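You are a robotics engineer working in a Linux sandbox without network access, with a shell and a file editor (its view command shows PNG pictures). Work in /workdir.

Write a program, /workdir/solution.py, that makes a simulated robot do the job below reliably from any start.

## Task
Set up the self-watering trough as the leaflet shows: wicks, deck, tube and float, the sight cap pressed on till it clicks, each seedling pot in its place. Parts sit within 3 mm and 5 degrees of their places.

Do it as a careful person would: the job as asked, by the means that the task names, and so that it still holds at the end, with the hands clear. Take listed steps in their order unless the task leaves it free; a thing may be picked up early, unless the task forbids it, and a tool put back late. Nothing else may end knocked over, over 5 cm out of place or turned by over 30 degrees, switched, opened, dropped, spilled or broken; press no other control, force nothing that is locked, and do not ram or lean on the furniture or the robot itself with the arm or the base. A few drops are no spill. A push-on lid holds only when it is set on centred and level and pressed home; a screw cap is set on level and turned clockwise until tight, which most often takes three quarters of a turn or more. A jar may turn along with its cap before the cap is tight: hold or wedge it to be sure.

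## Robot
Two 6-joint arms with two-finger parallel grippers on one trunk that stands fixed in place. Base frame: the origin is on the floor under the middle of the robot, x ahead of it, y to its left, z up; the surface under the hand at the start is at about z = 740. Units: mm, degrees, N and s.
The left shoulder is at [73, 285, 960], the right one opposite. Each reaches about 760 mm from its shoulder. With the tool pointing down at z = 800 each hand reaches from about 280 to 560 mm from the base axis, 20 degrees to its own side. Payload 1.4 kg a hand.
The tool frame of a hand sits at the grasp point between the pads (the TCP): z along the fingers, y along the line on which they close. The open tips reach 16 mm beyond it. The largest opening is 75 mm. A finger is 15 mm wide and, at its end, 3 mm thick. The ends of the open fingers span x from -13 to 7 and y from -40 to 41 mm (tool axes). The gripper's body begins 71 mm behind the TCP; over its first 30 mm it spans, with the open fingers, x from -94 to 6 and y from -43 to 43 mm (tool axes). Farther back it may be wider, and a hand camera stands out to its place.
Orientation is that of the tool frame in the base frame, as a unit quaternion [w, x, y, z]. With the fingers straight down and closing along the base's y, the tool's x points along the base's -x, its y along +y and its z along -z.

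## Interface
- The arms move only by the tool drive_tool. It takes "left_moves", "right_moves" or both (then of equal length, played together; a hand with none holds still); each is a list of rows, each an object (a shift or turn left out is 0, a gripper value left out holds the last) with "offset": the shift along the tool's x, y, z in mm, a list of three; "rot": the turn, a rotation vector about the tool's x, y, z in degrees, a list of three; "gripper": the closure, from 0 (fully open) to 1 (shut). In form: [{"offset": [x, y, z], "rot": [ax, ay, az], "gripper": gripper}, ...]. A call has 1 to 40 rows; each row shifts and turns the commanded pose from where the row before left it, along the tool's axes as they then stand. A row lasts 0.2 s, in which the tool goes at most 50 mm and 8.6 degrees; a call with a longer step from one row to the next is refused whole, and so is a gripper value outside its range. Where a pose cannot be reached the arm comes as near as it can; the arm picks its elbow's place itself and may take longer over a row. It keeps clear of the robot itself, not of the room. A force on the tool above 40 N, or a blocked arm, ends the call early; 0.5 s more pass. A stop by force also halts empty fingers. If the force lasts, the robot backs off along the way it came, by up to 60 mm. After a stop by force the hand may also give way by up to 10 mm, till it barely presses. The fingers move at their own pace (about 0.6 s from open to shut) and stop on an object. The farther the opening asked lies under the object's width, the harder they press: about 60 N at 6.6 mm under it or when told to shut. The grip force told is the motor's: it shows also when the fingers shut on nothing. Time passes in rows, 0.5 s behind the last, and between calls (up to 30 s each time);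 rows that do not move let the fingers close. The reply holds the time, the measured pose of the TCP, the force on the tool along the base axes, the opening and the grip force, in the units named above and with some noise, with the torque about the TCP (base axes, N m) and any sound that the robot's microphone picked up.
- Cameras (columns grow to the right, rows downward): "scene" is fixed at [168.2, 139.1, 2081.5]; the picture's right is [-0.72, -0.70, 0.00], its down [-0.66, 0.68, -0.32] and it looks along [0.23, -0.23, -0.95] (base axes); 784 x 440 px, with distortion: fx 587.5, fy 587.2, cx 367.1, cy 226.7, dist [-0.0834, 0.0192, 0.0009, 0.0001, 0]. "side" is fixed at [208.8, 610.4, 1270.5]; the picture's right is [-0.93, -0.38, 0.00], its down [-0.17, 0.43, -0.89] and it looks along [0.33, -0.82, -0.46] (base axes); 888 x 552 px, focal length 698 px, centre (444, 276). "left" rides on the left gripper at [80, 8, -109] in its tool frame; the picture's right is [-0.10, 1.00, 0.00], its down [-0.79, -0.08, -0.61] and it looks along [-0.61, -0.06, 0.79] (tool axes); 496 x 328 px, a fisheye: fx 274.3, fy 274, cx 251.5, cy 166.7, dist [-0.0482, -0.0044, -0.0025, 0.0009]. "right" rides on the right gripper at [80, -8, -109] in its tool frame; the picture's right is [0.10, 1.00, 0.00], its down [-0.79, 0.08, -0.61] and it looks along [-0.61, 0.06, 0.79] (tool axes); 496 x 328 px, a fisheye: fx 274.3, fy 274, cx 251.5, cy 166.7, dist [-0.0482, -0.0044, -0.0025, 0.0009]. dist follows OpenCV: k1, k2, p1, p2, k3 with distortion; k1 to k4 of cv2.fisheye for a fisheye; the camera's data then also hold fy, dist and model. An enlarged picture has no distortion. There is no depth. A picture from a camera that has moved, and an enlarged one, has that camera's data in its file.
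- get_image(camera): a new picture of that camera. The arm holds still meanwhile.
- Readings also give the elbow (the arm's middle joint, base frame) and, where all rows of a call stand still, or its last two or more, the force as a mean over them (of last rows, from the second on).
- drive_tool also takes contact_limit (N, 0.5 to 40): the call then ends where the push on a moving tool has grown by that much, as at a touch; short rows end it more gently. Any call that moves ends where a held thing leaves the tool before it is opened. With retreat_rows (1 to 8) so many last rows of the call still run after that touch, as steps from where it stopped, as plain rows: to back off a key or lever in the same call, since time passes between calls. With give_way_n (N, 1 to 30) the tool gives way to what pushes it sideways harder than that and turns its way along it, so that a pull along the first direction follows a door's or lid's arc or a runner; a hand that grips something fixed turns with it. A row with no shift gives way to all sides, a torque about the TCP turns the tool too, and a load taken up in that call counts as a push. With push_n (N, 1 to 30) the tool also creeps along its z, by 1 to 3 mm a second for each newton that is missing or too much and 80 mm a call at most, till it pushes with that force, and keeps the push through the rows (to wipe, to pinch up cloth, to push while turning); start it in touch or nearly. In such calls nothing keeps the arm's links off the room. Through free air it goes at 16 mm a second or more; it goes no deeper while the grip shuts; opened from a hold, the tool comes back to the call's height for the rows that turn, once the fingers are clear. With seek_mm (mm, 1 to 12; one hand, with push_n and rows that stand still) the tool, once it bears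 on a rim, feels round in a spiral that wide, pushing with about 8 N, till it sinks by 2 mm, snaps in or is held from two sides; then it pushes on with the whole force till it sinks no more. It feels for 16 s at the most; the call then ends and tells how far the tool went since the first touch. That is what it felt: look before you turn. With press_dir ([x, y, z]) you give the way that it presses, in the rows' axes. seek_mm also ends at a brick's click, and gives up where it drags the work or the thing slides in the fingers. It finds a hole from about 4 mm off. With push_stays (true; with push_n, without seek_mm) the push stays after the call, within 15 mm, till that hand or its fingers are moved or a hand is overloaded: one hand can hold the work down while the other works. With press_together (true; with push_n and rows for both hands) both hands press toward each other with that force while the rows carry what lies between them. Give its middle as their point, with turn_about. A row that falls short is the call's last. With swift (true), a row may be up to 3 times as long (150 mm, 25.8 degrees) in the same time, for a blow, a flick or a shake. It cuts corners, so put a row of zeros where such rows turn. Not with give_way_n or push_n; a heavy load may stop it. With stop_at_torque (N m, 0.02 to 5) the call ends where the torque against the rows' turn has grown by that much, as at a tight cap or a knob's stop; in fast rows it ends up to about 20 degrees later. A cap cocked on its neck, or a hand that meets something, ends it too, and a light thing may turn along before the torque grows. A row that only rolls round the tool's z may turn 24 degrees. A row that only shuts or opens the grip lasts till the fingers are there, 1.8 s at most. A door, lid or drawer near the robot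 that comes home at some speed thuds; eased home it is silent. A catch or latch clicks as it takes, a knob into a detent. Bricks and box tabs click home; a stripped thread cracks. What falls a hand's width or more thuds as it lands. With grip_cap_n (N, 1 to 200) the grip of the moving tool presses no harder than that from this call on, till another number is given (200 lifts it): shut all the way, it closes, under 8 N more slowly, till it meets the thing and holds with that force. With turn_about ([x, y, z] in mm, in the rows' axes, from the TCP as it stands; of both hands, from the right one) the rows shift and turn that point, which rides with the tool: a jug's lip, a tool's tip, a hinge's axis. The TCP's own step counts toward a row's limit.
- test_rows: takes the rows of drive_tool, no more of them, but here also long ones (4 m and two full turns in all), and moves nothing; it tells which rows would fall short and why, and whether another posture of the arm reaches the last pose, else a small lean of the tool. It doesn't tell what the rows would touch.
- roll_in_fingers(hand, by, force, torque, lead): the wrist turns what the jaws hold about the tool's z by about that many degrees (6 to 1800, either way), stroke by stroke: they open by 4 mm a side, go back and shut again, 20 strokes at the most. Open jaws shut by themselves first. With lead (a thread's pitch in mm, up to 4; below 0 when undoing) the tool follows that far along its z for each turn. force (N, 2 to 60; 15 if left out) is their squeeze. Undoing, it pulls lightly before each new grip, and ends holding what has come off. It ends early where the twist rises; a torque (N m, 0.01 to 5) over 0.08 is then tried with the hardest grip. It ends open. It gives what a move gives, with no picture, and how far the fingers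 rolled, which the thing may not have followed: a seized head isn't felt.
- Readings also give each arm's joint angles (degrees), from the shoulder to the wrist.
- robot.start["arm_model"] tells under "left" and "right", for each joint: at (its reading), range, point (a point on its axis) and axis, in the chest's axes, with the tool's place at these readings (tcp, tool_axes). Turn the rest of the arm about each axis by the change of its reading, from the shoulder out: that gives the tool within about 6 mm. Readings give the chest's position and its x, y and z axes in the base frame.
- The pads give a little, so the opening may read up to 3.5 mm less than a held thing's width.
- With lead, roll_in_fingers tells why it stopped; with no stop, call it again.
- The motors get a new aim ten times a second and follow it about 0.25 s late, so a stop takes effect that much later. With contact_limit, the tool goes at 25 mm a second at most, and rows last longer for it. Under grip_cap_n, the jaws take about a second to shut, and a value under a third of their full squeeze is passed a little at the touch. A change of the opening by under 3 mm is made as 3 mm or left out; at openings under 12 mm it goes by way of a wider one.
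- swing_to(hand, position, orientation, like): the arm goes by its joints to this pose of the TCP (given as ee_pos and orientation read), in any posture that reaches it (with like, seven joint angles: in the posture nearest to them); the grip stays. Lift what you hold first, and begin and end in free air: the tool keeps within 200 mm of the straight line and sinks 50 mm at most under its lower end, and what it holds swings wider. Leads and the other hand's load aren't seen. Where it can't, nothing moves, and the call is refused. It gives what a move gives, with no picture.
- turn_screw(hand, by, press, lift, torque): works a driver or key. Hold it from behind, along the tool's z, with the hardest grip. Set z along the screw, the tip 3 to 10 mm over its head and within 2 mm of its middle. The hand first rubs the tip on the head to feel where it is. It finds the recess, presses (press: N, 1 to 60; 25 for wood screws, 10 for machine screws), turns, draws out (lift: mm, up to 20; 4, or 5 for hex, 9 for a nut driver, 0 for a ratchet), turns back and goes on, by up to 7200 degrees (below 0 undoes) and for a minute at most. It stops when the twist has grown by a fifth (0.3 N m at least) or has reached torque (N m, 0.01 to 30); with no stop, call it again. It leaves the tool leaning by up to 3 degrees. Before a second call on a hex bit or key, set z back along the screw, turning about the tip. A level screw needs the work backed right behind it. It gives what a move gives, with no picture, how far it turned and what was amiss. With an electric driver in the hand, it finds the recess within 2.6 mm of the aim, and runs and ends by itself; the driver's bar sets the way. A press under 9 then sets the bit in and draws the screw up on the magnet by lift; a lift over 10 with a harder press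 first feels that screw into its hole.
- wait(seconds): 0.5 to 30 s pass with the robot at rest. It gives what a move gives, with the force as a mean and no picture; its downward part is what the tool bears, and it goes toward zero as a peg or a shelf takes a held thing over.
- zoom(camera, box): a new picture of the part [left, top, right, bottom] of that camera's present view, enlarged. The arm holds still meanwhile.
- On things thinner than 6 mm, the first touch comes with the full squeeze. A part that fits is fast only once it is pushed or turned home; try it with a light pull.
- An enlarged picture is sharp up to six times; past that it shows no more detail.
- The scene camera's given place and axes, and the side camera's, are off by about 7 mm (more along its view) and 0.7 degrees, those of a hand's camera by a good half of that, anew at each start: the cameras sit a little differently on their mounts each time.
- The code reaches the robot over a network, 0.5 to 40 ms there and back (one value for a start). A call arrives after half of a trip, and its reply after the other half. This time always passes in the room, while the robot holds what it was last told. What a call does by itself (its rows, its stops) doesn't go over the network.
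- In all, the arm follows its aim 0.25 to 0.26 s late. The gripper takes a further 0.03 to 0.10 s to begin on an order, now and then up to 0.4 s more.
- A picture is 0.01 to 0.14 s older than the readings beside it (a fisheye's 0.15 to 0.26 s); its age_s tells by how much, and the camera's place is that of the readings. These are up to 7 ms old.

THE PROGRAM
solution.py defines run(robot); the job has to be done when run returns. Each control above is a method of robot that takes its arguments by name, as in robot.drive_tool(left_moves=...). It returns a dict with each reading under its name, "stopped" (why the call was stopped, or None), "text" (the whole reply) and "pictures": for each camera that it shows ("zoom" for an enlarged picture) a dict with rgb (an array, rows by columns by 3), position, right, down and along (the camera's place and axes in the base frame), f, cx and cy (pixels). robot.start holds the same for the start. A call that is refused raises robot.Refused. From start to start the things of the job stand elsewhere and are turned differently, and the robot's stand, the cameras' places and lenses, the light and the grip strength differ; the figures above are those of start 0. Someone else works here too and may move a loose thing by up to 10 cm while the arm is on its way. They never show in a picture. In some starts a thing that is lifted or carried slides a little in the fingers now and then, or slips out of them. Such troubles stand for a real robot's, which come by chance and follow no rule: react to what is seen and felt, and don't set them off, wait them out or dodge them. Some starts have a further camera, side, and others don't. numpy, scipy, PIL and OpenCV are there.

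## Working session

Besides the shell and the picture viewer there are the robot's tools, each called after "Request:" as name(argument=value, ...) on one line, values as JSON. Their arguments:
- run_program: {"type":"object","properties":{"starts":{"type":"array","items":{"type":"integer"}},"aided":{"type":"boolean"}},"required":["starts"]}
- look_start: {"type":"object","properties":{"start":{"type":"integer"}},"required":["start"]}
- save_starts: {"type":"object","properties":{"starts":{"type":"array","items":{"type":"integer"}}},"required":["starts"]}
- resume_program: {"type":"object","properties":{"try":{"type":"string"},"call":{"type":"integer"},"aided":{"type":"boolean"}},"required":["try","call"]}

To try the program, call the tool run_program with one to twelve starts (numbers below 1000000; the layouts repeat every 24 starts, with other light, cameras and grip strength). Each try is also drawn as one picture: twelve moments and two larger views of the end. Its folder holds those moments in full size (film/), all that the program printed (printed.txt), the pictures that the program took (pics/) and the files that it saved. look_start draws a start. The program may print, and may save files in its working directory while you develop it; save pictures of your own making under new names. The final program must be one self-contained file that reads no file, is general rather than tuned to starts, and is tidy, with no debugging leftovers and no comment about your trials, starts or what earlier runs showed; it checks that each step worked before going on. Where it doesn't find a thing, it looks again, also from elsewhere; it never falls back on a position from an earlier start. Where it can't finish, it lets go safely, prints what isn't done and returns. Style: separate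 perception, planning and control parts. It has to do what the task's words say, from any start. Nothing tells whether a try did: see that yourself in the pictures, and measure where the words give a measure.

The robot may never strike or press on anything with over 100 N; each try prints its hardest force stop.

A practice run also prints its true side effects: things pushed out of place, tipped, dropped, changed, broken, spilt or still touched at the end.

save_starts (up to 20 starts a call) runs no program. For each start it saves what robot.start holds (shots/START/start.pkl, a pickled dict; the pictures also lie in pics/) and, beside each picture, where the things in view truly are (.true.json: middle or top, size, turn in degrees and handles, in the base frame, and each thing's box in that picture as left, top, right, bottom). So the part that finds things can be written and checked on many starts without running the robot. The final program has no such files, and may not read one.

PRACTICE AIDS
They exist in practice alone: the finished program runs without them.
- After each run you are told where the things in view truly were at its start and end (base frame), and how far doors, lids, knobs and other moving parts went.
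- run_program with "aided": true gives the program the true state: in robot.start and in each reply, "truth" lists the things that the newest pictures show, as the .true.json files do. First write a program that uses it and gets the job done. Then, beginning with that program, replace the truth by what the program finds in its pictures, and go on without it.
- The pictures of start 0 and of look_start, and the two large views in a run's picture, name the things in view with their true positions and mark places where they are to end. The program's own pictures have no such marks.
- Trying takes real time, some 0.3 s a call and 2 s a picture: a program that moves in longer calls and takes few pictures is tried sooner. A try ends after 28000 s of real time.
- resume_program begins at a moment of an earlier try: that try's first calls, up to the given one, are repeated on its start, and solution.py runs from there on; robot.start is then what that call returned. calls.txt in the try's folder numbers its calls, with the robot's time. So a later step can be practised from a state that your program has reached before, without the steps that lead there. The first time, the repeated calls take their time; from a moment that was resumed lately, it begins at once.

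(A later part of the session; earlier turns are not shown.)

Request:
run_program(starts=[2,3,4,5,7,8,9,10,11,12,13,14], aided=true)

```text
start 2: the program ran to its end; ended at 21 s after 27 calls; force stops 0; side effects: none; picture: runs/009_start2/film.png
truly, at the start (base frame, mm): watering trough middle [622.0, -163.0, 771.0], turned 82.0 degrees; clay wick middle [383.0, -256.0, 758.0], turned -21.0 degrees; clay wick middle [524.0, 191.0, 758.0], turned -82.0 degrees; clay wick middle [465.0, -14.0, 758.0], turned -134.0 degrees; pot deck middle [559.0, 102.0, 754.0], turned -7.0 degrees; level tube middle [454.0, -383.0, 775.0], turned 130.0 degrees; level float middle [363.0, -127.0, 789.0], turned -110.0 degrees; pink seedling pot middle [458.0, -299.0, 787.0], turned 131.0 degrees; yellow seedling pot middle [613.0, -428.0, 787.0], turned 59.0 degrees; blue seedling pot middle [503.0, -97.0, 787.0], turned -47.0 degrees; sight cap middle [509.0, -186.0, 755.0], turned 5.0 degrees; parts block middle [378.0, -86.0, 748.0], turned -110.0 degrees; valve wheel middle [398.0, -615.0, 753.0], turned -90.0 degrees; filter screen middle [488.0, -565.0, 757.0], turned -90.0 degrees; pressure gauge middle [408.0, -700.0, 755.0], turned -65.0 degrees; filter bowl middle [583.0, -580.0, 767.0], turned -90.0 degrees
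truly, at the end (base frame, mm): watering trough middle [622.0, -163.0, 771.0], turned 82.0 degrees; clay wick middle [383.0, -256.0, 758.0], turned -21.0 degrees; clay wick middle [524.0, 191.0, 758.0], turned -82.0 degrees; clay wick middle [465.0, -14.0, 758.0], turned -134.0 degrees; pot deck middle [559.0, 102.0, 754.0], turned -7.0 degrees; level tube middle [454.0, -383.0, 775.0], turned 130.0 degrees; level float middle [363.0, -127.0, 789.0], turned -110.0 degrees; pink seedling pot middle [458.0, -299.0, 787.0], turned 131.0 degrees; yellow seedling pot middle [613.0, -428.0, 787.0], turned 59.0 degrees; blue seedling pot middle [503.0, -97.0, 787.0], turned -47.0 degrees; sight cap middle [509.0, -186.0, 755.0], turned 5.0 degrees; valve wheel middle [398.0, -615.0, 753.0], turned -90.0 degrees; plant carton back bottom flap middle [382.0, 620.0, 751.0], turned to 0.0 degrees (shut 90.0, open 0.0); plant carton right bottom flap middle [386.0, 585.0, 744.0], turned to -0.0 degrees (shut 90.0, open 0.0); pressure gauge middle [408.0, -700.0, 755.0], turned -65.0 degrees
truly, parts that move: plant carton back bottom flap turns from 90 (shut) to 0 (open) degrees: 0 at the start, 0 to 0 on the way, 0 at the end; plant carton right bottom flap turns from 90 (shut) to 0 (open) degrees: -0 at the start, -0 to -0 on the way, -0 at the end

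start 3: the program ran to its end; ended at 22 s after 27 calls; force stops 0; side effects: none; picture: runs/009_start3/film.png
truly, at the start (base frame, mm): watering trough middle [536.0, -190.0, 771.0], turned -88.0 degrees; clay wick middle [386.0, -249.0, 758.0], turned -36.0 degrees; clay wick middle [439.0, -251.0, 758.0], turned -81.0 degrees; clay wick middle [422.0, -218.0, 758.0], turned -65.0 degrees; pot deck middle [559.0, 136.0, 754.0], turned 141.0 degrees; level tube middle [266.0, -261.0, 775.0], turned 39.0 degrees; level float middle [334.0, -137.0, 789.0], turned -82.0 degrees; pink seedling pot middle [502.0, -426.0, 787.0], turned -95.0 degrees; yellow seedling pot middle [419.0, -472.0, 787.0], turned 170.0 degrees; blue seedling pot middle [388.0, -312.0, 787.0], turned -120.0 degrees; sight cap middle [419.0, -150.0, 755.0], turned 22.0 degrees; parts block middle [329.0, -94.0, 748.0], turned -82.0 degrees; filter screen middle [438.0, -565.0, 757.0], turned -90.0 degrees; valve wheel middle [348.0, -615.0, 753.0], turned -90.0 degrees; filter bowl middle [533.0, -580.0, 767.0], turned -90.0 degrees
truly, at the end (base frame, mm): watering trough middle [536.0, -190.0, 771.0], turned -88.0 degrees; clay wick middle [386.0, -249.0, 758.0], turned -36.0 degrees; clay wick middle [439.0, -251.0, 758.0], turned -81.0 degrees; clay wick middle [422.0, -218.0, 758.0], turned -65.0 degrees; pot deck middle [559.0, 136.0, 754.0], turned 141.0 degrees; level tube middle [266.0, -261.0, 775.0], turned 39.0 degrees; level float middle [334.0, -137.0, 789.0], turned -82.0 degrees; pink seedling pot middle [502.0, -426.0, 787.0], turned -95.0 degrees; yellow seedling pot middle [419.0, -472.0, 787.0], turned 170.0 degrees; blue seedling pot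 middle [388.0, -312.0, 787.0], turned -120.0 degrees; sight cap middle [419.0, -150.0, 755.0], turned 22.0 degrees; valve wheel middle [348.0, -615.0, 753.0], turned -90.0 degrees; plant carton back bottom flap middle [332.0, 620.0, 751.0], turned to 0.0 degrees (shut 90.0, open 0.0); plant carton right bottom flap middle [336.0, 585.0, 744.0], turned to -0.0 degrees (shut 90.0, open 0.0); pressure gauge middle [358.0, -700.0, 755.0], turned -65.0 degrees; filter screen middle [438.0, -565.0, 757.0], turned -90.0 degrees
truly, parts that move: plant carton back bottom flap turns from 90 (shut) to 0 (open) degrees: 0 at the start, 0 to 0 on the way, 0 at the end; plant carton right bottom flap turns from 90 (shut) to 0 (open) degrees: -0 at the start, -0 to -0 on the way, -0 at the end

start 4: the program ran to its end; ended at 21 s after 27 calls; force stops 0; side effects: none; picture: runs/009_start4/film.png
truly, at the start (base frame, mm): watering trough middle [538.0, -90.0, 771.0], turned -90.0 degrees; clay wick middle [470.0, -32.0, 758.0], turned 152.0 degrees; clay wick middle [575.0, 74.0, 758.0], turned -13.0 degrees; clay wick middle [344.0, -336.0, 758.0], turned 16.0 degrees; pot deck middle [415.0, 194.0, 754.0], turned 172.0 degrees; level tube middle [624.0, -288.0, 775.0], turned -42.0 degrees; level float middle [358.0, -113.0, 789.0], turned -90.0 degrees; pink seedling pot middle [357.0, -394.0, 787.0], turned -71.0 degrees; yellow seedling pot middle [291.0, -188.0, 787.0], turned -94.0 degrees; blue seedling pot middle [412.0, -233.0, 787.0], turned 100.0 degrees; sight cap middle [439.0, -117.0, 755.0], turned 116.0 degrees; valve wheel middle [348.0, -565.0, 753.0], turned -90.0 degrees; pressure gauge middle [358.0, -650.0, 755.0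], turned -65.0 degrees; filter screen middle [438.0, -515.0, 757.0], turned -90.0 degrees; parts block middle [358.0, -70.0, 748.0], turned -90.0 degrees; filter bowl middle [533.0, -530.0, 767.0], turned -90.0 degrees
truly, at the end (base frame, mm): watering trough middle [538.0, -90.0, 771.0], turned -90.0 degrees; clay wick middle [470.0, -32.0, 758.0], turned 152.0 degrees; clay wick middle [575.0, 74.0, 758.0], turned -13.0 degrees; clay wick middle [344.0, -336.0, 758.0], turned 16.0 degrees; pot deck middle [415.0, 194.0, 754.0], turned 172.0 degrees; level tube middle [624.0, -288.0, 775.0], turned -42.0 degrees; level float middle [358.0, -113.0, 789.0], turned -90.0 degrees; pink seedling pot middle [357.0, -394.0, 787.0], turned -71.0 degrees; yellow seedling pot middle [291.0, -188.0, 787.0], turned -94.0 degrees; blue seedling pot middle [412.0, -233.0, 787.0], turned 100.0 degrees; sight cap middle [439.0, -117.0, 755.0], turned 116.0 degrees; plant carton right bottom flap middle [336.0, 635.0, 744.0], turned to -0.0 degrees (shut 90.0, open 0.0); plant carton back bottom flap middle [332.0, 670.0, 751.0], turned to 0.0 degrees (shut 90.0, open 0.0); valve wheel middle [348.0, -565.0, 753.0], turned -90.0 degrees; pressure gauge middle [358.0, -650.0, 755.0], turned -65.0 degrees; address label middle [463.0, 440.0, 815.0], turned -90.0 degrees
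truly, parts that move: plant carton right bottom flap turns from 90 (shut) to 0 (open) degrees: -0 at the start, -0 to -0 on the way, -0 at the end; plant carton back bottom flap turns from 90 (shut) to 0 (open) degrees: 0 at the start, 0 to 0 on the way, 0 at the end

start 5: the program ran to its end; ended at 20 s after 27 calls; force stops 0; side effects: none; picture: runs/009_start5/film.png
truly, at the start (base frame, mm): watering trough middle [492.0, -89.0, 771.0], turned 91.0 degrees; clay wick middle [360.0, -334.0, 758.0], turned 29.0 degrees; clay wick middle [600.0, -108.0, 758.0], turned -74.0 degrees; clay wick middle [465.0, -322.0, 758.0], turned 50.0 degrees; pot deck middle [403.0, 181.0, 754.0], turned 140.0 degrees; level tube middle [470.0, -411.0, 775.0], turned 95.0 degrees; level float middle [275.0, -111.0, 789.0], turned -96.0 degrees; pink seedling pot middle [278.0, -390.0, 787.0], turned 141.0 degrees; yellow seedling pot middle [371.0, -397.0, 787.0], turned -145.0 degrees; blue seedling pot middle [368.0, -126.0, 787.0], turned -124.0 degrees; sight cap middle [380.0, -36.0, 755.0], turned 133.0 degrees; parts block middle [280.0, -68.0, 748.0], turned -96.0 degrees; address label middle [413.0, 390.0, 815.0], turned -90.0 degrees; filter screen middle [388.0, -565.0, 757.0], turned -90.0 degrees; label feeder middle [439.0, 390.0, 777.0], turned -90.0 degrees; valve wheel middle [298.0, -615.0, 753.0], turned -90.0 degrees
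truly, at the end (base frame, mm): watering trough middle [492.0, -89.0, 771.0], turned 91.0 degrees; clay wick middle [360.0, -334.0, 758.0], turned 29.0 degrees; clay wick middle [600.0, -108.0, 758.0], turned -74.0 degrees; clay wick middle [465.0, -322.0, 758.0], turned 50.0 degrees; pot deck middle [403.0, 181.0, 754.0], turned 140.0 degrees; level tube middle [470.0, -411.0, 775.0], turned 95.0 degrees; level float middle [275.0, -111.0, 789.0], turned -96.0 degrees; pink seedling pot middle [278.0, -390.0, 787.0], turned 141.0 degrees; yellow seedling pot middle [371.0, -397.0, 787.0], turned -145.0 degrees; blue seedling pot middle [368.0, -126.0, 787.0], turned -124.0 degrees; sight cap middle [380.0, -36.0, 755.0], turned 133.0 degrees; plant carton back bottom flap middle [282.0, 620.0, 751.0], turned to 0.0 degrees (shut 90.0, open 0.0); plant carton right bottom flap middle [286.0, 585.0, 744.0], turned to -0.0 degrees (shut 90.0, open 0.0); valve wheel middle [298.0, -615.0, 753.0], turned -90.0 degrees; pressure gauge middle [308.0, -700.0, 755.0], turned -65.0 degrees; plant carton back wall middle [376.0, 620.0, 751.0], turned to 178.0 degrees (shut 90.0, open 0.0)
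truly, parts that move: plant carton back bottom flap turns from 90 (shut) to 0 (open) degrees: 0 at the start, 0 to 0 on the way, 0 at the end; plant carton right bottom flap turns from 90 (shut) to 0 (open) degrees: -0 at the start, -0 to -0 on the way, -0 at the end; plant carton back wall turns from 90 (shut) to 0 (open) degrees: 178 at the start, 178 to 178 on the way, 178 at the end; plant carton right wall turns from 90 (shut) to 0 (open) degrees: 2 at the start, 2 to 2 on the way, 2 at the end

start 7: the program ran to its end; ended at 21 s after 27 calls; force stops 0; side effects: none; picture: runs/009_start7/film.png
truly, at the start (base frame, mm): watering trough middle [620.0, -133.0, 771.0], turned -96.0 degrees; clay wick middle [467.0, 6.0, 758.0], turned 174.0 degrees; clay wick middle [360.0, -171.0, 758.0], turned -123.0 degrees; clay wick middle [487.0, -177.0, 758.0], turned 102.0 degrees; pot deck middle [512.0, 136.0, 754.0], turned 3.0 degrees; level tube middle [473.0, -236.0, 775.0], turned 149.0 degrees; level float middle [408.0, -163.0, 789.0], turned -90.0 degrees; pink seedling pot middle [387.0, -337.0, 787.0], turned 141.0 degrees; yellow seedling pot middle [717.0, -419.0, 787.0], turned -102.0 degrees; blue seedling pot middle [489.0, -403.0, 787.0], turned -117.0 degrees; sight cap middle [484.0, -72.0, 755.0], turned 2.0 degrees; parts block middle [408.0, -120.0, 748.0], turned -90.0 degrees; valve wheel middle [398.0, -615.0, 753.0], turned -90.0 degrees; pressure gauge middle [408.0, -700.0, 755.0], turned -65.0 degrees; filter screen middle [488.0, -565.0, 757.0], turned -90.0 degrees; address label middle [513.0, 390.0, 815.0], turned -90.0 degrees
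truly, at the end (base frame, mm): watering trough middle [620.0, -133.0, 771.0], turned -96.0 degrees; clay wick middle [467.0, 6.0, 758.0], turned 174.0 degrees; clay wick middle [360.0, -171.0, 758.0], turned -123.0 degrees; clay wick middle [487.0, -177.0, 758.0], turned 102.0 degrees; pot deck middle [512.0, 136.0, 754.0], turned 3.0 degrees; level tube middle [473.0, -236.0, 775.0], turned 149.0 degrees; level float middle [408.0, -163.0, 789.0], turned -90.0 degrees; pink seedling pot middle [387.0, -337.0, 787.0], turned 141.0 degrees; yellow seedling pot middle [717.0, -419.0, 787.0], turned -102.0 degrees; blue seedling pot middle [489.0, -403.0, 787.0], turned -117.0 degrees; sight cap middle [484.0, -72.0, 755.0], turned 2.0 degrees; plant carton back bottom flap middle [382.0, 620.0, 751.0], turned to 0.0 degrees (shut 90.0, open 0.0); valve wheel middle [398.0, -615.0, 753.0], turned -90.0 degrees; plant carton right bottom flap middle [386.0, 585.0, 744.0], turned to -0.0 degrees (shut 90.0, open 0.0); pressure gauge middle [408.0, -700.0, 755.0], turned -65.0 degrees
truly, parts that move: plant carton back bottom flap turns from 90 (shut) to 0 (open) degrees: 0 at the start, 0 to 0 on the way, 0 at the end; plant carton right bottom flap turns from 90 (shut) to 0 (open) degrees: -0 at the start, -0 to -0 on the way, -0 at the end

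start 8: the program ran to its end; ended at 23 s after 27 calls; force stops 0; side effects: none; picture: runs/009_start8/film.png
truly, at the start (base frame, mm): watering trough middle [655.0, -66.0, 771.0], turned -83.0 degrees; clay wick middle [533.0, -176.0, 758.0], turned 1.0 degrees; clay wick middle [569.0, -94.0, 758.0], turned -131.0 degrees; clay wick middle [539.0, 110.0, 758.0], turned -37.0 degrees; pot deck middle [564.0, 192.0, 754.0], turned -6.0 degrees; level tube middle [570.0, -155.0, 775.0], turned -91.0 degrees; level float middle [451.0, -108.0, 789.0], turned -92.0 degrees; pink seedling pot middle [500.0, -375.0, 787.0], turned -45.0 degrees; yellow seedling pot middle [518.0, -273.0, 787.0], turned 25.0 degrees; blue seedling pot middle [393.0, -332.0, 787.0], turned -22.0 degrees; sight cap middle [432.0, -224.0, 755.0], turned 86.0 degrees; parts block middle [452.0, -65.0, 748.0], turned -92.0 degrees; valve wheel middle [448.0, -565.0, 753.0], turned -90.0 degrees; filter screen middle [538.0, -515.0, 757.0], turned -90.0 degrees
truly, at the end (base frame, mm): watering trough middle [655.0, -66.0, 771.0], turned -83.0 degrees; clay wick middle [533.0, -176.0, 758.0], turned 1.0 degrees; clay wick middle [569.0, -94.0, 758.0], turned -131.0 degrees; clay wick middle [539.0, 110.0, 758.0], turned -37.0 degrees; pot deck middle [564.0, 192.0, 754.0], turned -6.0 degrees; level tube middle [570.0, -155.0, 775.0], turned -91.0 degrees; level float middle [451.0, -108.0, 789.0], turned -92.0 degrees; pink seedling pot middle [500.0, -375.0, 787.0], turned -45.0 degrees; yellow seedling pot middle [518.0, -273.0, 787.0], turned 25.0 degrees; blue seedling pot middle [393.0, -332.0, 787.0], turned -22.0 degrees; sight cap middle [432.0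, -224.0, 755.0], turned 86.0 degrees; valve wheel middle [448.0, -565.0, 753.0], turned -90.0 degrees; plant carton right bottom flap middle [436.0, 635.0, 744.0], turned to -0.0 degrees (shut 90.0, open 0.0); plant carton back bottom flap middle [432.0, 670.0, 751.0], turned to 0.0 degrees (shut 90.0, open 0.0)
truly, parts that move: plant carton right bottom flap turns from 90 (shut) to 0 (open) degrees: -0 at the start, -0 to -0 on the way, -0 at the end; plant carton back bottom flap turns from 90 (shut) to 0 (open) degrees: 0 at the start, 0 to 0 on the way, 0 at the end

start 9: the program ran to its end; ended at 23 s after 27 calls; force stops 0; side effects: none; picture: runs/009_start9/film.png
truly, at the start (base frame, mm): watering trough middle [468.0, -188.0, 771.0], turned 78.0 degrees; clay wick middle [348.0, -364.0, 758.0], turned 121.0 degrees; clay wick middle [492.0, 11.0, 758.0], turned -14.0 degrees; clay wick middle [567.0, -169.0, 758.0], turned -166.0 degrees; pot deck middle [502.0, 156.0, 754.0], turned -28.0 degrees; level tube middle [357.0, -265.0, 775.0], turned 88.0 degrees; level float middle [358.0, -163.0, 789.0], turned -90.0 degrees; pink seedling pot middle [502.0, -495.0, 787.0], turned 125.0 degrees; yellow seedling pot middle [613.0, -284.0, 787.0], turned 21.0 degrees; blue seedling pot middle [348.0, -446.0, 787.0], turned 154.0 degrees; sight cap middle [625.0, -155.0, 755.0], turned -97.0 degrees; parts block middle [358.0, -120.0, 748.0], turned -90.0 degrees; address label middle [463.0, 390.0, 815.0], turned -90.0 degrees; filter screen middle [438.0, -565.0, 757.0], turned -90.0 degrees; label feeder middle [489.0, 390.0, 777.0], turned -90.0 degrees
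truly, at the end (base frame, mm): watering trough middle [468.0, -188.0, 771.0], turned 78.0 degrees; clay wick middle [348.0, -364.0, 758.0], turned 121.0 degrees; clay wick middle [492.0, 11.0, 758.0], turned -14.0 degrees; clay wick middle [567.0, -169.0, 758.0], turned -166.0 degrees; pot deck middle [502.0, 156.0, 754.0], turned -28.0 degrees; level tube middle [357.0, -265.0, 775.0], turned 88.0 degrees; level float middle [358.0, -163.0, 789.0], turned -90.0 degrees; pink seedling pot middle [502.0, -495.0, 787.0], turned 125.0 degrees; yellow seedling pot middle [613.0, -284.0, 787.0], turned 21.0 degrees; blue seedling pot middle [348.0, -446.0, 787.0], turned 154.0 degrees; sight cap middle [625.0, -155.0, 755.0], turned -97.0 degrees; plant carton back bottom flap middle [332.0, 620.0, 751.0], turned to 0.0 degrees (shut 90.0, open 0.0); plant carton right bottom flap middle [336.0, 585.0, 744.0], turned to -0.0 degrees (shut 90.0, open 0.0); valve wheel middle [348.0, -615.0, 753.0], turned -90.0 degrees; pressure gauge middle [358.0, -700.0, 755.0], turned -65.0 degrees; plant carton right wall middle [426.0, 585.0, 744.0], turned to 2.0 degrees (shut 90.0, open 0.0)
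truly, parts that move: plant carton back bottom flap turns from 90 (shut) to 0 (open) degrees: 0 at the start, 0 to 0 on the way, 0 at the end; plant carton right bottom flap turns from 90 (shut) to 0 (open) degrees: -0 at the start, -0 to -0 on the way, -0 at the end; plant carton right wall turns from 90 (shut) to 0 (open) degrees: 2 at the start, 2 to 2 on the way, 2 at the end; plant carton back wall turns from 90 (shut) to 0 (open) degrees: 178 at the start, 178 to 178 on the way, 178 at the end

start 10: the program ran to its end; ended at 18 s after 27 calls; force stops 0; side effects: none; picture: runs/009_start10/film.png
truly, at the start (base frame, mm): watering trough middle [622.0, -101.0, 771.0], turned 120.0 degrees; clay wick middle [656.0, 110.0, 758.0], turned -166.0 degrees; clay wick middle [390.0, -123.0, 758.0], turned 3.0 degrees; clay wick middle [369.0, -294.0, 758.0], turned -87.0 degrees; pot deck middle [539.0, 251.0, 754.0], turned -173.0 degrees; level tube middle [498.0, 92.0, 775.0], turned -72.0 degrees; level float middle [467.0, -161.0, 789.0], turned -80.0 degrees; pink seedling pot middle [456.0, -295.0, 787.0], turned -76.0 degrees; yellow seedling pot middle [452.0, -457.0, 787.0], turned -145.0 degrees; blue seedling pot middle [537.0, -339.0, 787.0], turned 37.0 degrees; sight cap middle [712.0, -318.0, 755.0], turned -94.0 degrees; address label middle [563.0, 440.0, 815.0], turned -90.0 degrees; valve wheel middle [448.0, -565.0, 753.0], turned -90.0 degrees; plant carton right bottom flap middle [436.0, 635.0, 744.0], turned to -0.0 degrees (shut 90.0, open 0.0); label feeder middle [589.0, 440.0, 777.0], turned -90.0 degrees; pressure gauge middle [458.0, -650.0, 755.0], turned -65.0 degrees
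truly, at the end (base frame, mm): watering trough middle [622.0, -101.0, 771.0], turned 120.0 degrees; clay wick middle [656.0, 110.0, 758.0], turned -166.0 degrees; clay wick middle [390.0, -123.0, 758.0], turned 3.0 degrees; clay wick middle [369.0, -294.0, 758.0], turned -87.0 degrees; pot deck middle [539.0, 251.0, 754.0], turned -173.0 degrees; level tube middle [498.0, 92.0, 775.0], turned -72.0 degrees; level float middle [467.0, -161.0, 789.0], turned -80.0 degrees; pink seedling pot middle [456.0, -295.0, 787.0], turned -76.0 degrees; yellow seedling pot middle [452.0, -457.0, 787.0], turned -145.0 degrees; blue seedling pot middle [537.0, -339.0, 787.0], turned 37.0 degrees; sight cap middle [712.0, -318.0, 755.0], turned -94.0 degrees; plant carton right bottom flap middle [436.0, 635.0, 744.0], turned to -0.0 degrees (shut 90.0, open 0.0); valve wheel middle [448.0, -565.0, 753.0], turned -90.0 degrees; plant carton back bottom flap middle [432.0, 670.0, 751.0], turned to 0.0 degrees (shut 90.0, open 0.0)
truly, parts that move: plant carton right bottom flap turns from 90 (shut) to 0 (open) degrees: -0 at the start, -0 to -0 on the way, -0 at the end; plant carton back bottom flap turns from 90 (shut) to 0 (open) degrees: 0 at the start, 0 to 0 on the way, 0 at the end

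start 11: the program ran to its end; ended at 21 s after 27 calls; force stops 0; side effects: none; picture: runs/009_start11/film.png
truly, at the start (base frame, mm): watering trough middle [546.0, -180.0, 771.0], turned 88.0 degrees; clay wick middle [391.0, -94.0, 758.0], turned 85.0 degrees; clay wick middle [465.0, 238.0, 758.0], turned 3.0 degrees; clay wick middle [426.0, -262.0, 758.0], turned -135.0 degrees; pot deck middle [501.0, 134.0, 754.0], turned 3.0 degrees; level tube middle [466.0, -296.0, 775.0], turned -97.0 degrees; level float middle [327.0, -215.0, 789.0], turned -89.0 degrees; pink seedling pot middle [417.0, -203.0, 787.0], turned -122.0 degrees; yellow seedling pot middle [464.0, -372.0, 787.0], turned -154.0 degrees; blue seedling pot middle [319.0, -365.0, 787.0], turned -77.0 degrees; sight cap middle [393.0, -449.0, 755.0], turned 2.0 degrees; parts block middle [326.0, -172.0, 748.0], turned -89.0 degrees; valve wheel middle [348.0, -615.0, 753.0], turned -90.0 degrees; pressure gauge middle [358.0, -700.0, 755.0], turned -65.0 degrees; filter screen middle [438.0, -565.0, 757.0], turned -90.0 degrees; filter bowl middle [533.0, -580.0, 767.0], turned -90.0 degrees
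truly, at the end (base frame, mm): watering trough middle [546.0, -180.0, 771.0], turned 88.0 degrees; clay wick middle [391.0, -94.0, 758.0], turned 85.0 degrees; clay wick middle [465.0, 238.0, 758.0], turned 3.0 degrees; clay wick middle [426.0, -262.0, 758.0], turned -135.0 degrees; pot deck middle [501.0, 134.0, 754.0], turned 3.0 degrees; level tube middle [466.0, -296.0, 775.0], turned -97.0 degrees; level float middle [327.0, -215.0, 789.0], turned -89.0 degrees; pink seedling pot middle [417.0, -203.0, 787.0], turned -122.0 degrees; yellow seedling pot middle [464.0, -372.0, 787.0], turned -154.0 degrees; blue seedling pot middle [319.0, -365.0, 787.0], turned -77.0 degrees; sight cap middle [393.0, -449.0, 755.0], turned 2.0 degrees; plant carton back bottom flap middle [332.0, 620.0, 751.0], turned to 0.0 degrees (shut 90.0, open 0.0); plant carton right bottom flap middle [336.0, 585.0, 744.0], turned to -0.0 degrees (shut 90.0, open 0.0); valve wheel middle [348.0, -615.0, 753.0], turned -90.0 degrees; pressure gauge middle [358.0, -700.0, 755.0], turned -65.0 degrees; plant carton front bottom flap middle [332.0, 770.0, 742.0], turned to 0.0 degrees (shut 90.0, open 0.0)
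truly, parts that move: plant carton back bottom flap turns from 90 (shut) to 0 (open) degrees: 0 at the start, 0 to 0 on the way, 0 at the end; plant carton right bottom flap turns from 90 (shut) to 0 (open) degrees: -0 at the start, -0 to -0 on the way, -0 at the end; plant carton front bottom flap turns from 90 (shut) to 0 (open) degrees: 0 at the start, 0 to 0 on the way, 0 at the end

start 12: the program ran to its end; ended at 22 s after 27 calls; force stops 0; side effects: none; picture: runs/009_start12/film.png
truly, at the start (base frame, mm): watering trough middle [513.0, -136.0, 771.0], turned -104.0 degrees; clay wick middle [398.0, -176.0, 758.0], turned 13.0 degrees; clay wick middle [270.0, -131.0, 758.0], turned 141.0 degrees; clay wick middle [374.0, -381.0, 758.0], turned -171.0 degrees; pot deck middle [401.0, 221.0, 754.0], turned -42.0 degrees; level tube middle [369.0, -227.0, 775.0], turned -43.0 degrees; level float middle [308.0, -113.0, 789.0], turned -90.0 degrees; pink seedling pot middle [470.0, -370.0, 787.0], turned 148.0 degrees; yellow seedling pot middle [274.0, -292.0, 787.0], turned -142.0 degrees; blue seedling pot middle [656.0, -424.0, 787.0], turned 7.0 degrees; sight cap middle [391.0, -97.0, 755.0], turned 165.0 degrees; parts block middle [308.0, -70.0, 748.0], turned -90.0 degrees; filter screen middle [388.0, -515.0, 757.0], turned -90.0 degrees; valve wheel middle [298.0, -565.0, 753.0], turned -90.0 degrees; filter bowl middle [483.0, -530.0, 767.0], turned -90.0 degrees; trough leaflet middle [711.0, -133.0, 873.0], turned -92.0 degrees
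truly, at the end (base frame, mm): watering trough middle [513.0, -136.0, 771.0], turned -104.0 degrees; clay wick middle [398.0, -176.0, 758.0], turned 13.0 degrees; clay wick middle [270.0, -131.0, 758.0], turned 141.0 degrees; clay wick middle [374.0, -381.0, 758.0], turned -171.0 degrees; pot deck middle [401.0, 221.0, 754.0], turned -42.0 degrees; level tube middle [369.0, -227.0, 775.0], turned -43.0 degrees; level float middle [308.0, -113.0, 789.0], turned -90.0 degrees; pink seedling pot middle [470.0, -370.0, 787.0], turned 148.0 degrees; yellow seedling pot middle [274.0, -292.0, 787.0], turned -142.0 degrees; blue seedling pot middle [656.0, -424.0, 787.0], turned 7.0 degrees; sight cap middle [391.0, -97.0, 755.0], turned 165.0 degrees; valve wheel middle [298.0, -565.0, 753.0], turned -90.0 degrees; plant carton right bottom flap middle [286.0, 635.0, 744.0], turned to -0.0 degrees (shut 90.0, open 0.0); plant carton back bottom flap middle [282.0, 670.0, 751.0], turned to 0.0 degrees (shut 90.0, open 0.0); pressure gauge middle [308.0, -650.0, 755.0], turned -65.0 degrees; address label middle [413.0, 440.0, 815.0], turned -90.0 degrees
truly, parts that move: plant carton right bottom flap turns from 90 (shut) to 0 (open) degrees: -0 at the start, -0 to -0 on the way, -0 at the end; plant carton back bottom flap turns from 90 (shut) to 0 (open) degrees: 0 at the start, 0 to 0 on the way, 0 at the end

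start 13: the program ran to its end; ended at 23 s after 27 calls; force stops 0; side effects: none; picture: runs/009_start13/film.png
truly, at the start (base frame, mm): watering trough middle [559.0, -11.0, 771.0], turned -119.0 degrees; clay wick middle [378.0, -293.0, 758.0], turned 162.0 degrees; clay wick middle [535.0, -247.0, 758.0], turned 92.0 degrees; clay wick middle [375.0, -242.0, 758.0], turned 57.0 degrees; pot deck middle [510.0, 262.0, 754.0], turned -177.0 degrees; level tube middle [377.0, -411.0, 775.0], turned 167.0 degrees; level float middle [396.0, -121.0, 789.0], turned -98.0 degrees; pink seedling pot middle [604.0, -385.0, 787.0], turned -92.0 degrees; yellow seedling pot middle [646.0, -238.0, 787.0], turned -94.0 degrees; blue seedling pot middle [443.0, -290.0, 787.0], turned 160.0 degrees; sight cap middle [407.0, 123.0, 755.0], turned -113.0 degrees; parts block middle [402.0, -79.0, 748.0], turned -98.0 degrees; filter screen middle [488.0, -465.0, 757.0], turned -90.0 degrees; valve wheel middle [398.0, -515.0, 753.0], turned -90.0 degrees; filter bowl middle [583.0, -480.0, 767.0], turned -90.0 degrees
truly, at the end (base frame, mm): watering trough middle [559.0, -11.0, 771.0], turned -119.0 degrees; clay wick middle [378.0, -293.0, 758.0], turned 162.0 degrees; clay wick middle [535.0, -247.0, 758.0], turned 92.0 degrees; clay wick middle [375.0, -242.0, 758.0], turned 57.0 degrees; pot deck middle [510.0, 262.0, 754.0], turned -177.0 degrees; level tube middle [377.0, -411.0, 775.0], turned 167.0 degrees; level float middle [396.0, -121.0, 789.0], turned -98.0 degrees; pink seedling pot middle [604.0, -385.0, 787.0], turned -92.0 degrees; yellow seedling pot middle [646.0, -238.0, 787.0], turned -94.0 degrees; blue seedling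 pot middle [443.0, -290.0, 787.0], turned 160.0 degrees; sight cap middle [407.0, 123.0, 755.0], turned -113.0 degrees; valve wheel middle [398.0, -515.0, 753.0], turned -90.0 degrees; pressure gauge middle [408.0, -600.0, 755.0], turned -65.0 degrees; plant carton right bottom flap middle [386.0, 685.0, 744.0], turned to -0.0 degrees (shut 90.0, open 0.0); plant carton back bottom flap middle [382.0, 720.0, 751.0], turned to 0.0 degrees (shut 90.0, open 0.0)
truly, parts that move: plant carton right bottom flap turns from 90 (shut) to 0 (open) degrees: -0 at the start, -0 to -0 on the way, -0 at the end; plant carton back bottom flap turns from 90 (shut) to 0 (open) degrees: 0 at the start, 0 to 0 on the way, 0 at the end

start 14: the program ran to its end; ended at 22 s after 27 calls; force stops 0; side effects: none; picture: runs/009_start14/film.png
truly, at the start (base frame, mm): watering trough middle [568.0, -158.0, 771.0], turned -94.0 degrees; clay wick middle [296.0, -125.0, 758.0], turned -163.0 degrees; clay wick middle [389.0, -311.0, 758.0], turned -19.0 degrees; clay wick middle [419.0, -134.0, 758.0], turned 129.0 degrees; pot deck middle [550.0, 129.0, 754.0], turned -99.0 degrees; level tube middle [576.0, -337.0, 775.0], turned 46.0 degrees; level float middle [358.0, -213.0, 789.0], turned -90.0 degrees; pink seedling pot middle [458.0, -264.0, 787.0], turned 126.0 degrees; yellow seedling pot middle [571.0, -436.0, 787.0], turned 167.0 degrees; blue seedling pot middle [357.0, -397.0, 787.0], turned -47.0 degrees; sight cap middle [267.0, -421.0, 755.0], turned 8.0 degrees; parts block middle [358.0, -170.0, 748.0], turned -90.0 degrees; filter screen middle [438.0, -615.0, 757.0], turned -90.0 degrees; valve wheel middle [348.0, -665.0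, 753.0], turned -90.0 degrees; address label middle [463.0, 340.0, 815.0], turned -90.0 degrees; filter bowl middle [533.0, -630.0, 767.0], turned -90.0 degrees
truly, at the end (base frame, mm): watering trough middle [568.0, -158.0, 771.0], turned -94.0 degrees; clay wick middle [296.0, -125.0, 758.0], turned -163.0 degrees; clay wick middle [389.0, -311.0, 758.0], turned -19.0 degrees; clay wick middle [419.0, -134.0, 758.0], turned 129.0 degrees; pot deck middle [550.0, 129.0, 754.0], turned -99.0 degrees; level tube middle [576.0, -337.0, 775.0], turned 46.0 degrees; level float middle [358.0, -213.0, 789.0], turned -90.0 degrees; pink seedling pot middle [458.0, -264.0, 787.0], turned 126.0 degrees; yellow seedling pot middle [571.0, -436.0, 787.0], turned 167.0 degrees; blue seedling pot middle [357.0, -397.0, 787.0], turned -47.0 degrees; sight cap middle [267.0, -421.0, 755.0], turned 8.0 degrees; plant carton back bottom flap middle [332.0, 570.0, 751.0], turned to 0.0 degrees (shut 90.0, open 0.0); plant carton right bottom flap middle [336.0, 535.0, 744.0], turned to -0.0 degrees (shut 90.0, open 0.0); valve wheel middle [348.0, -665.0, 753.0], turned -90.0 degrees; plant carton front bottom flap middle [332.0, 720.0, 742.0], turned to 0.0 degrees (shut 90.0, open 0.0); plant carton left bottom flap middle [336.0, 755.0, 748.0], turned to 0.0 degrees (shut 90.0, open 0.0)
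truly, parts that move: plant carton back bottom flap turns from 90 (shut) to 0 (open) degrees: 0 at the start, 0 to 0 on the way, 0 at the end; plant carton right bottom flap turns from 90 (shut) to 0 (open) degrees: -0 at the start, -0 to -0 on the way, -0 at the end; plant carton front bottom flap turns from 90 (shut) to 0 (open) degrees: 0 at the start, 0 to 0 on the way, 0 at the end; plant carton left bottom flap turns from 90 (shut) to 0 (open) degrees: 0 at the start, 0 to 0 on the way, 0 at the end
```

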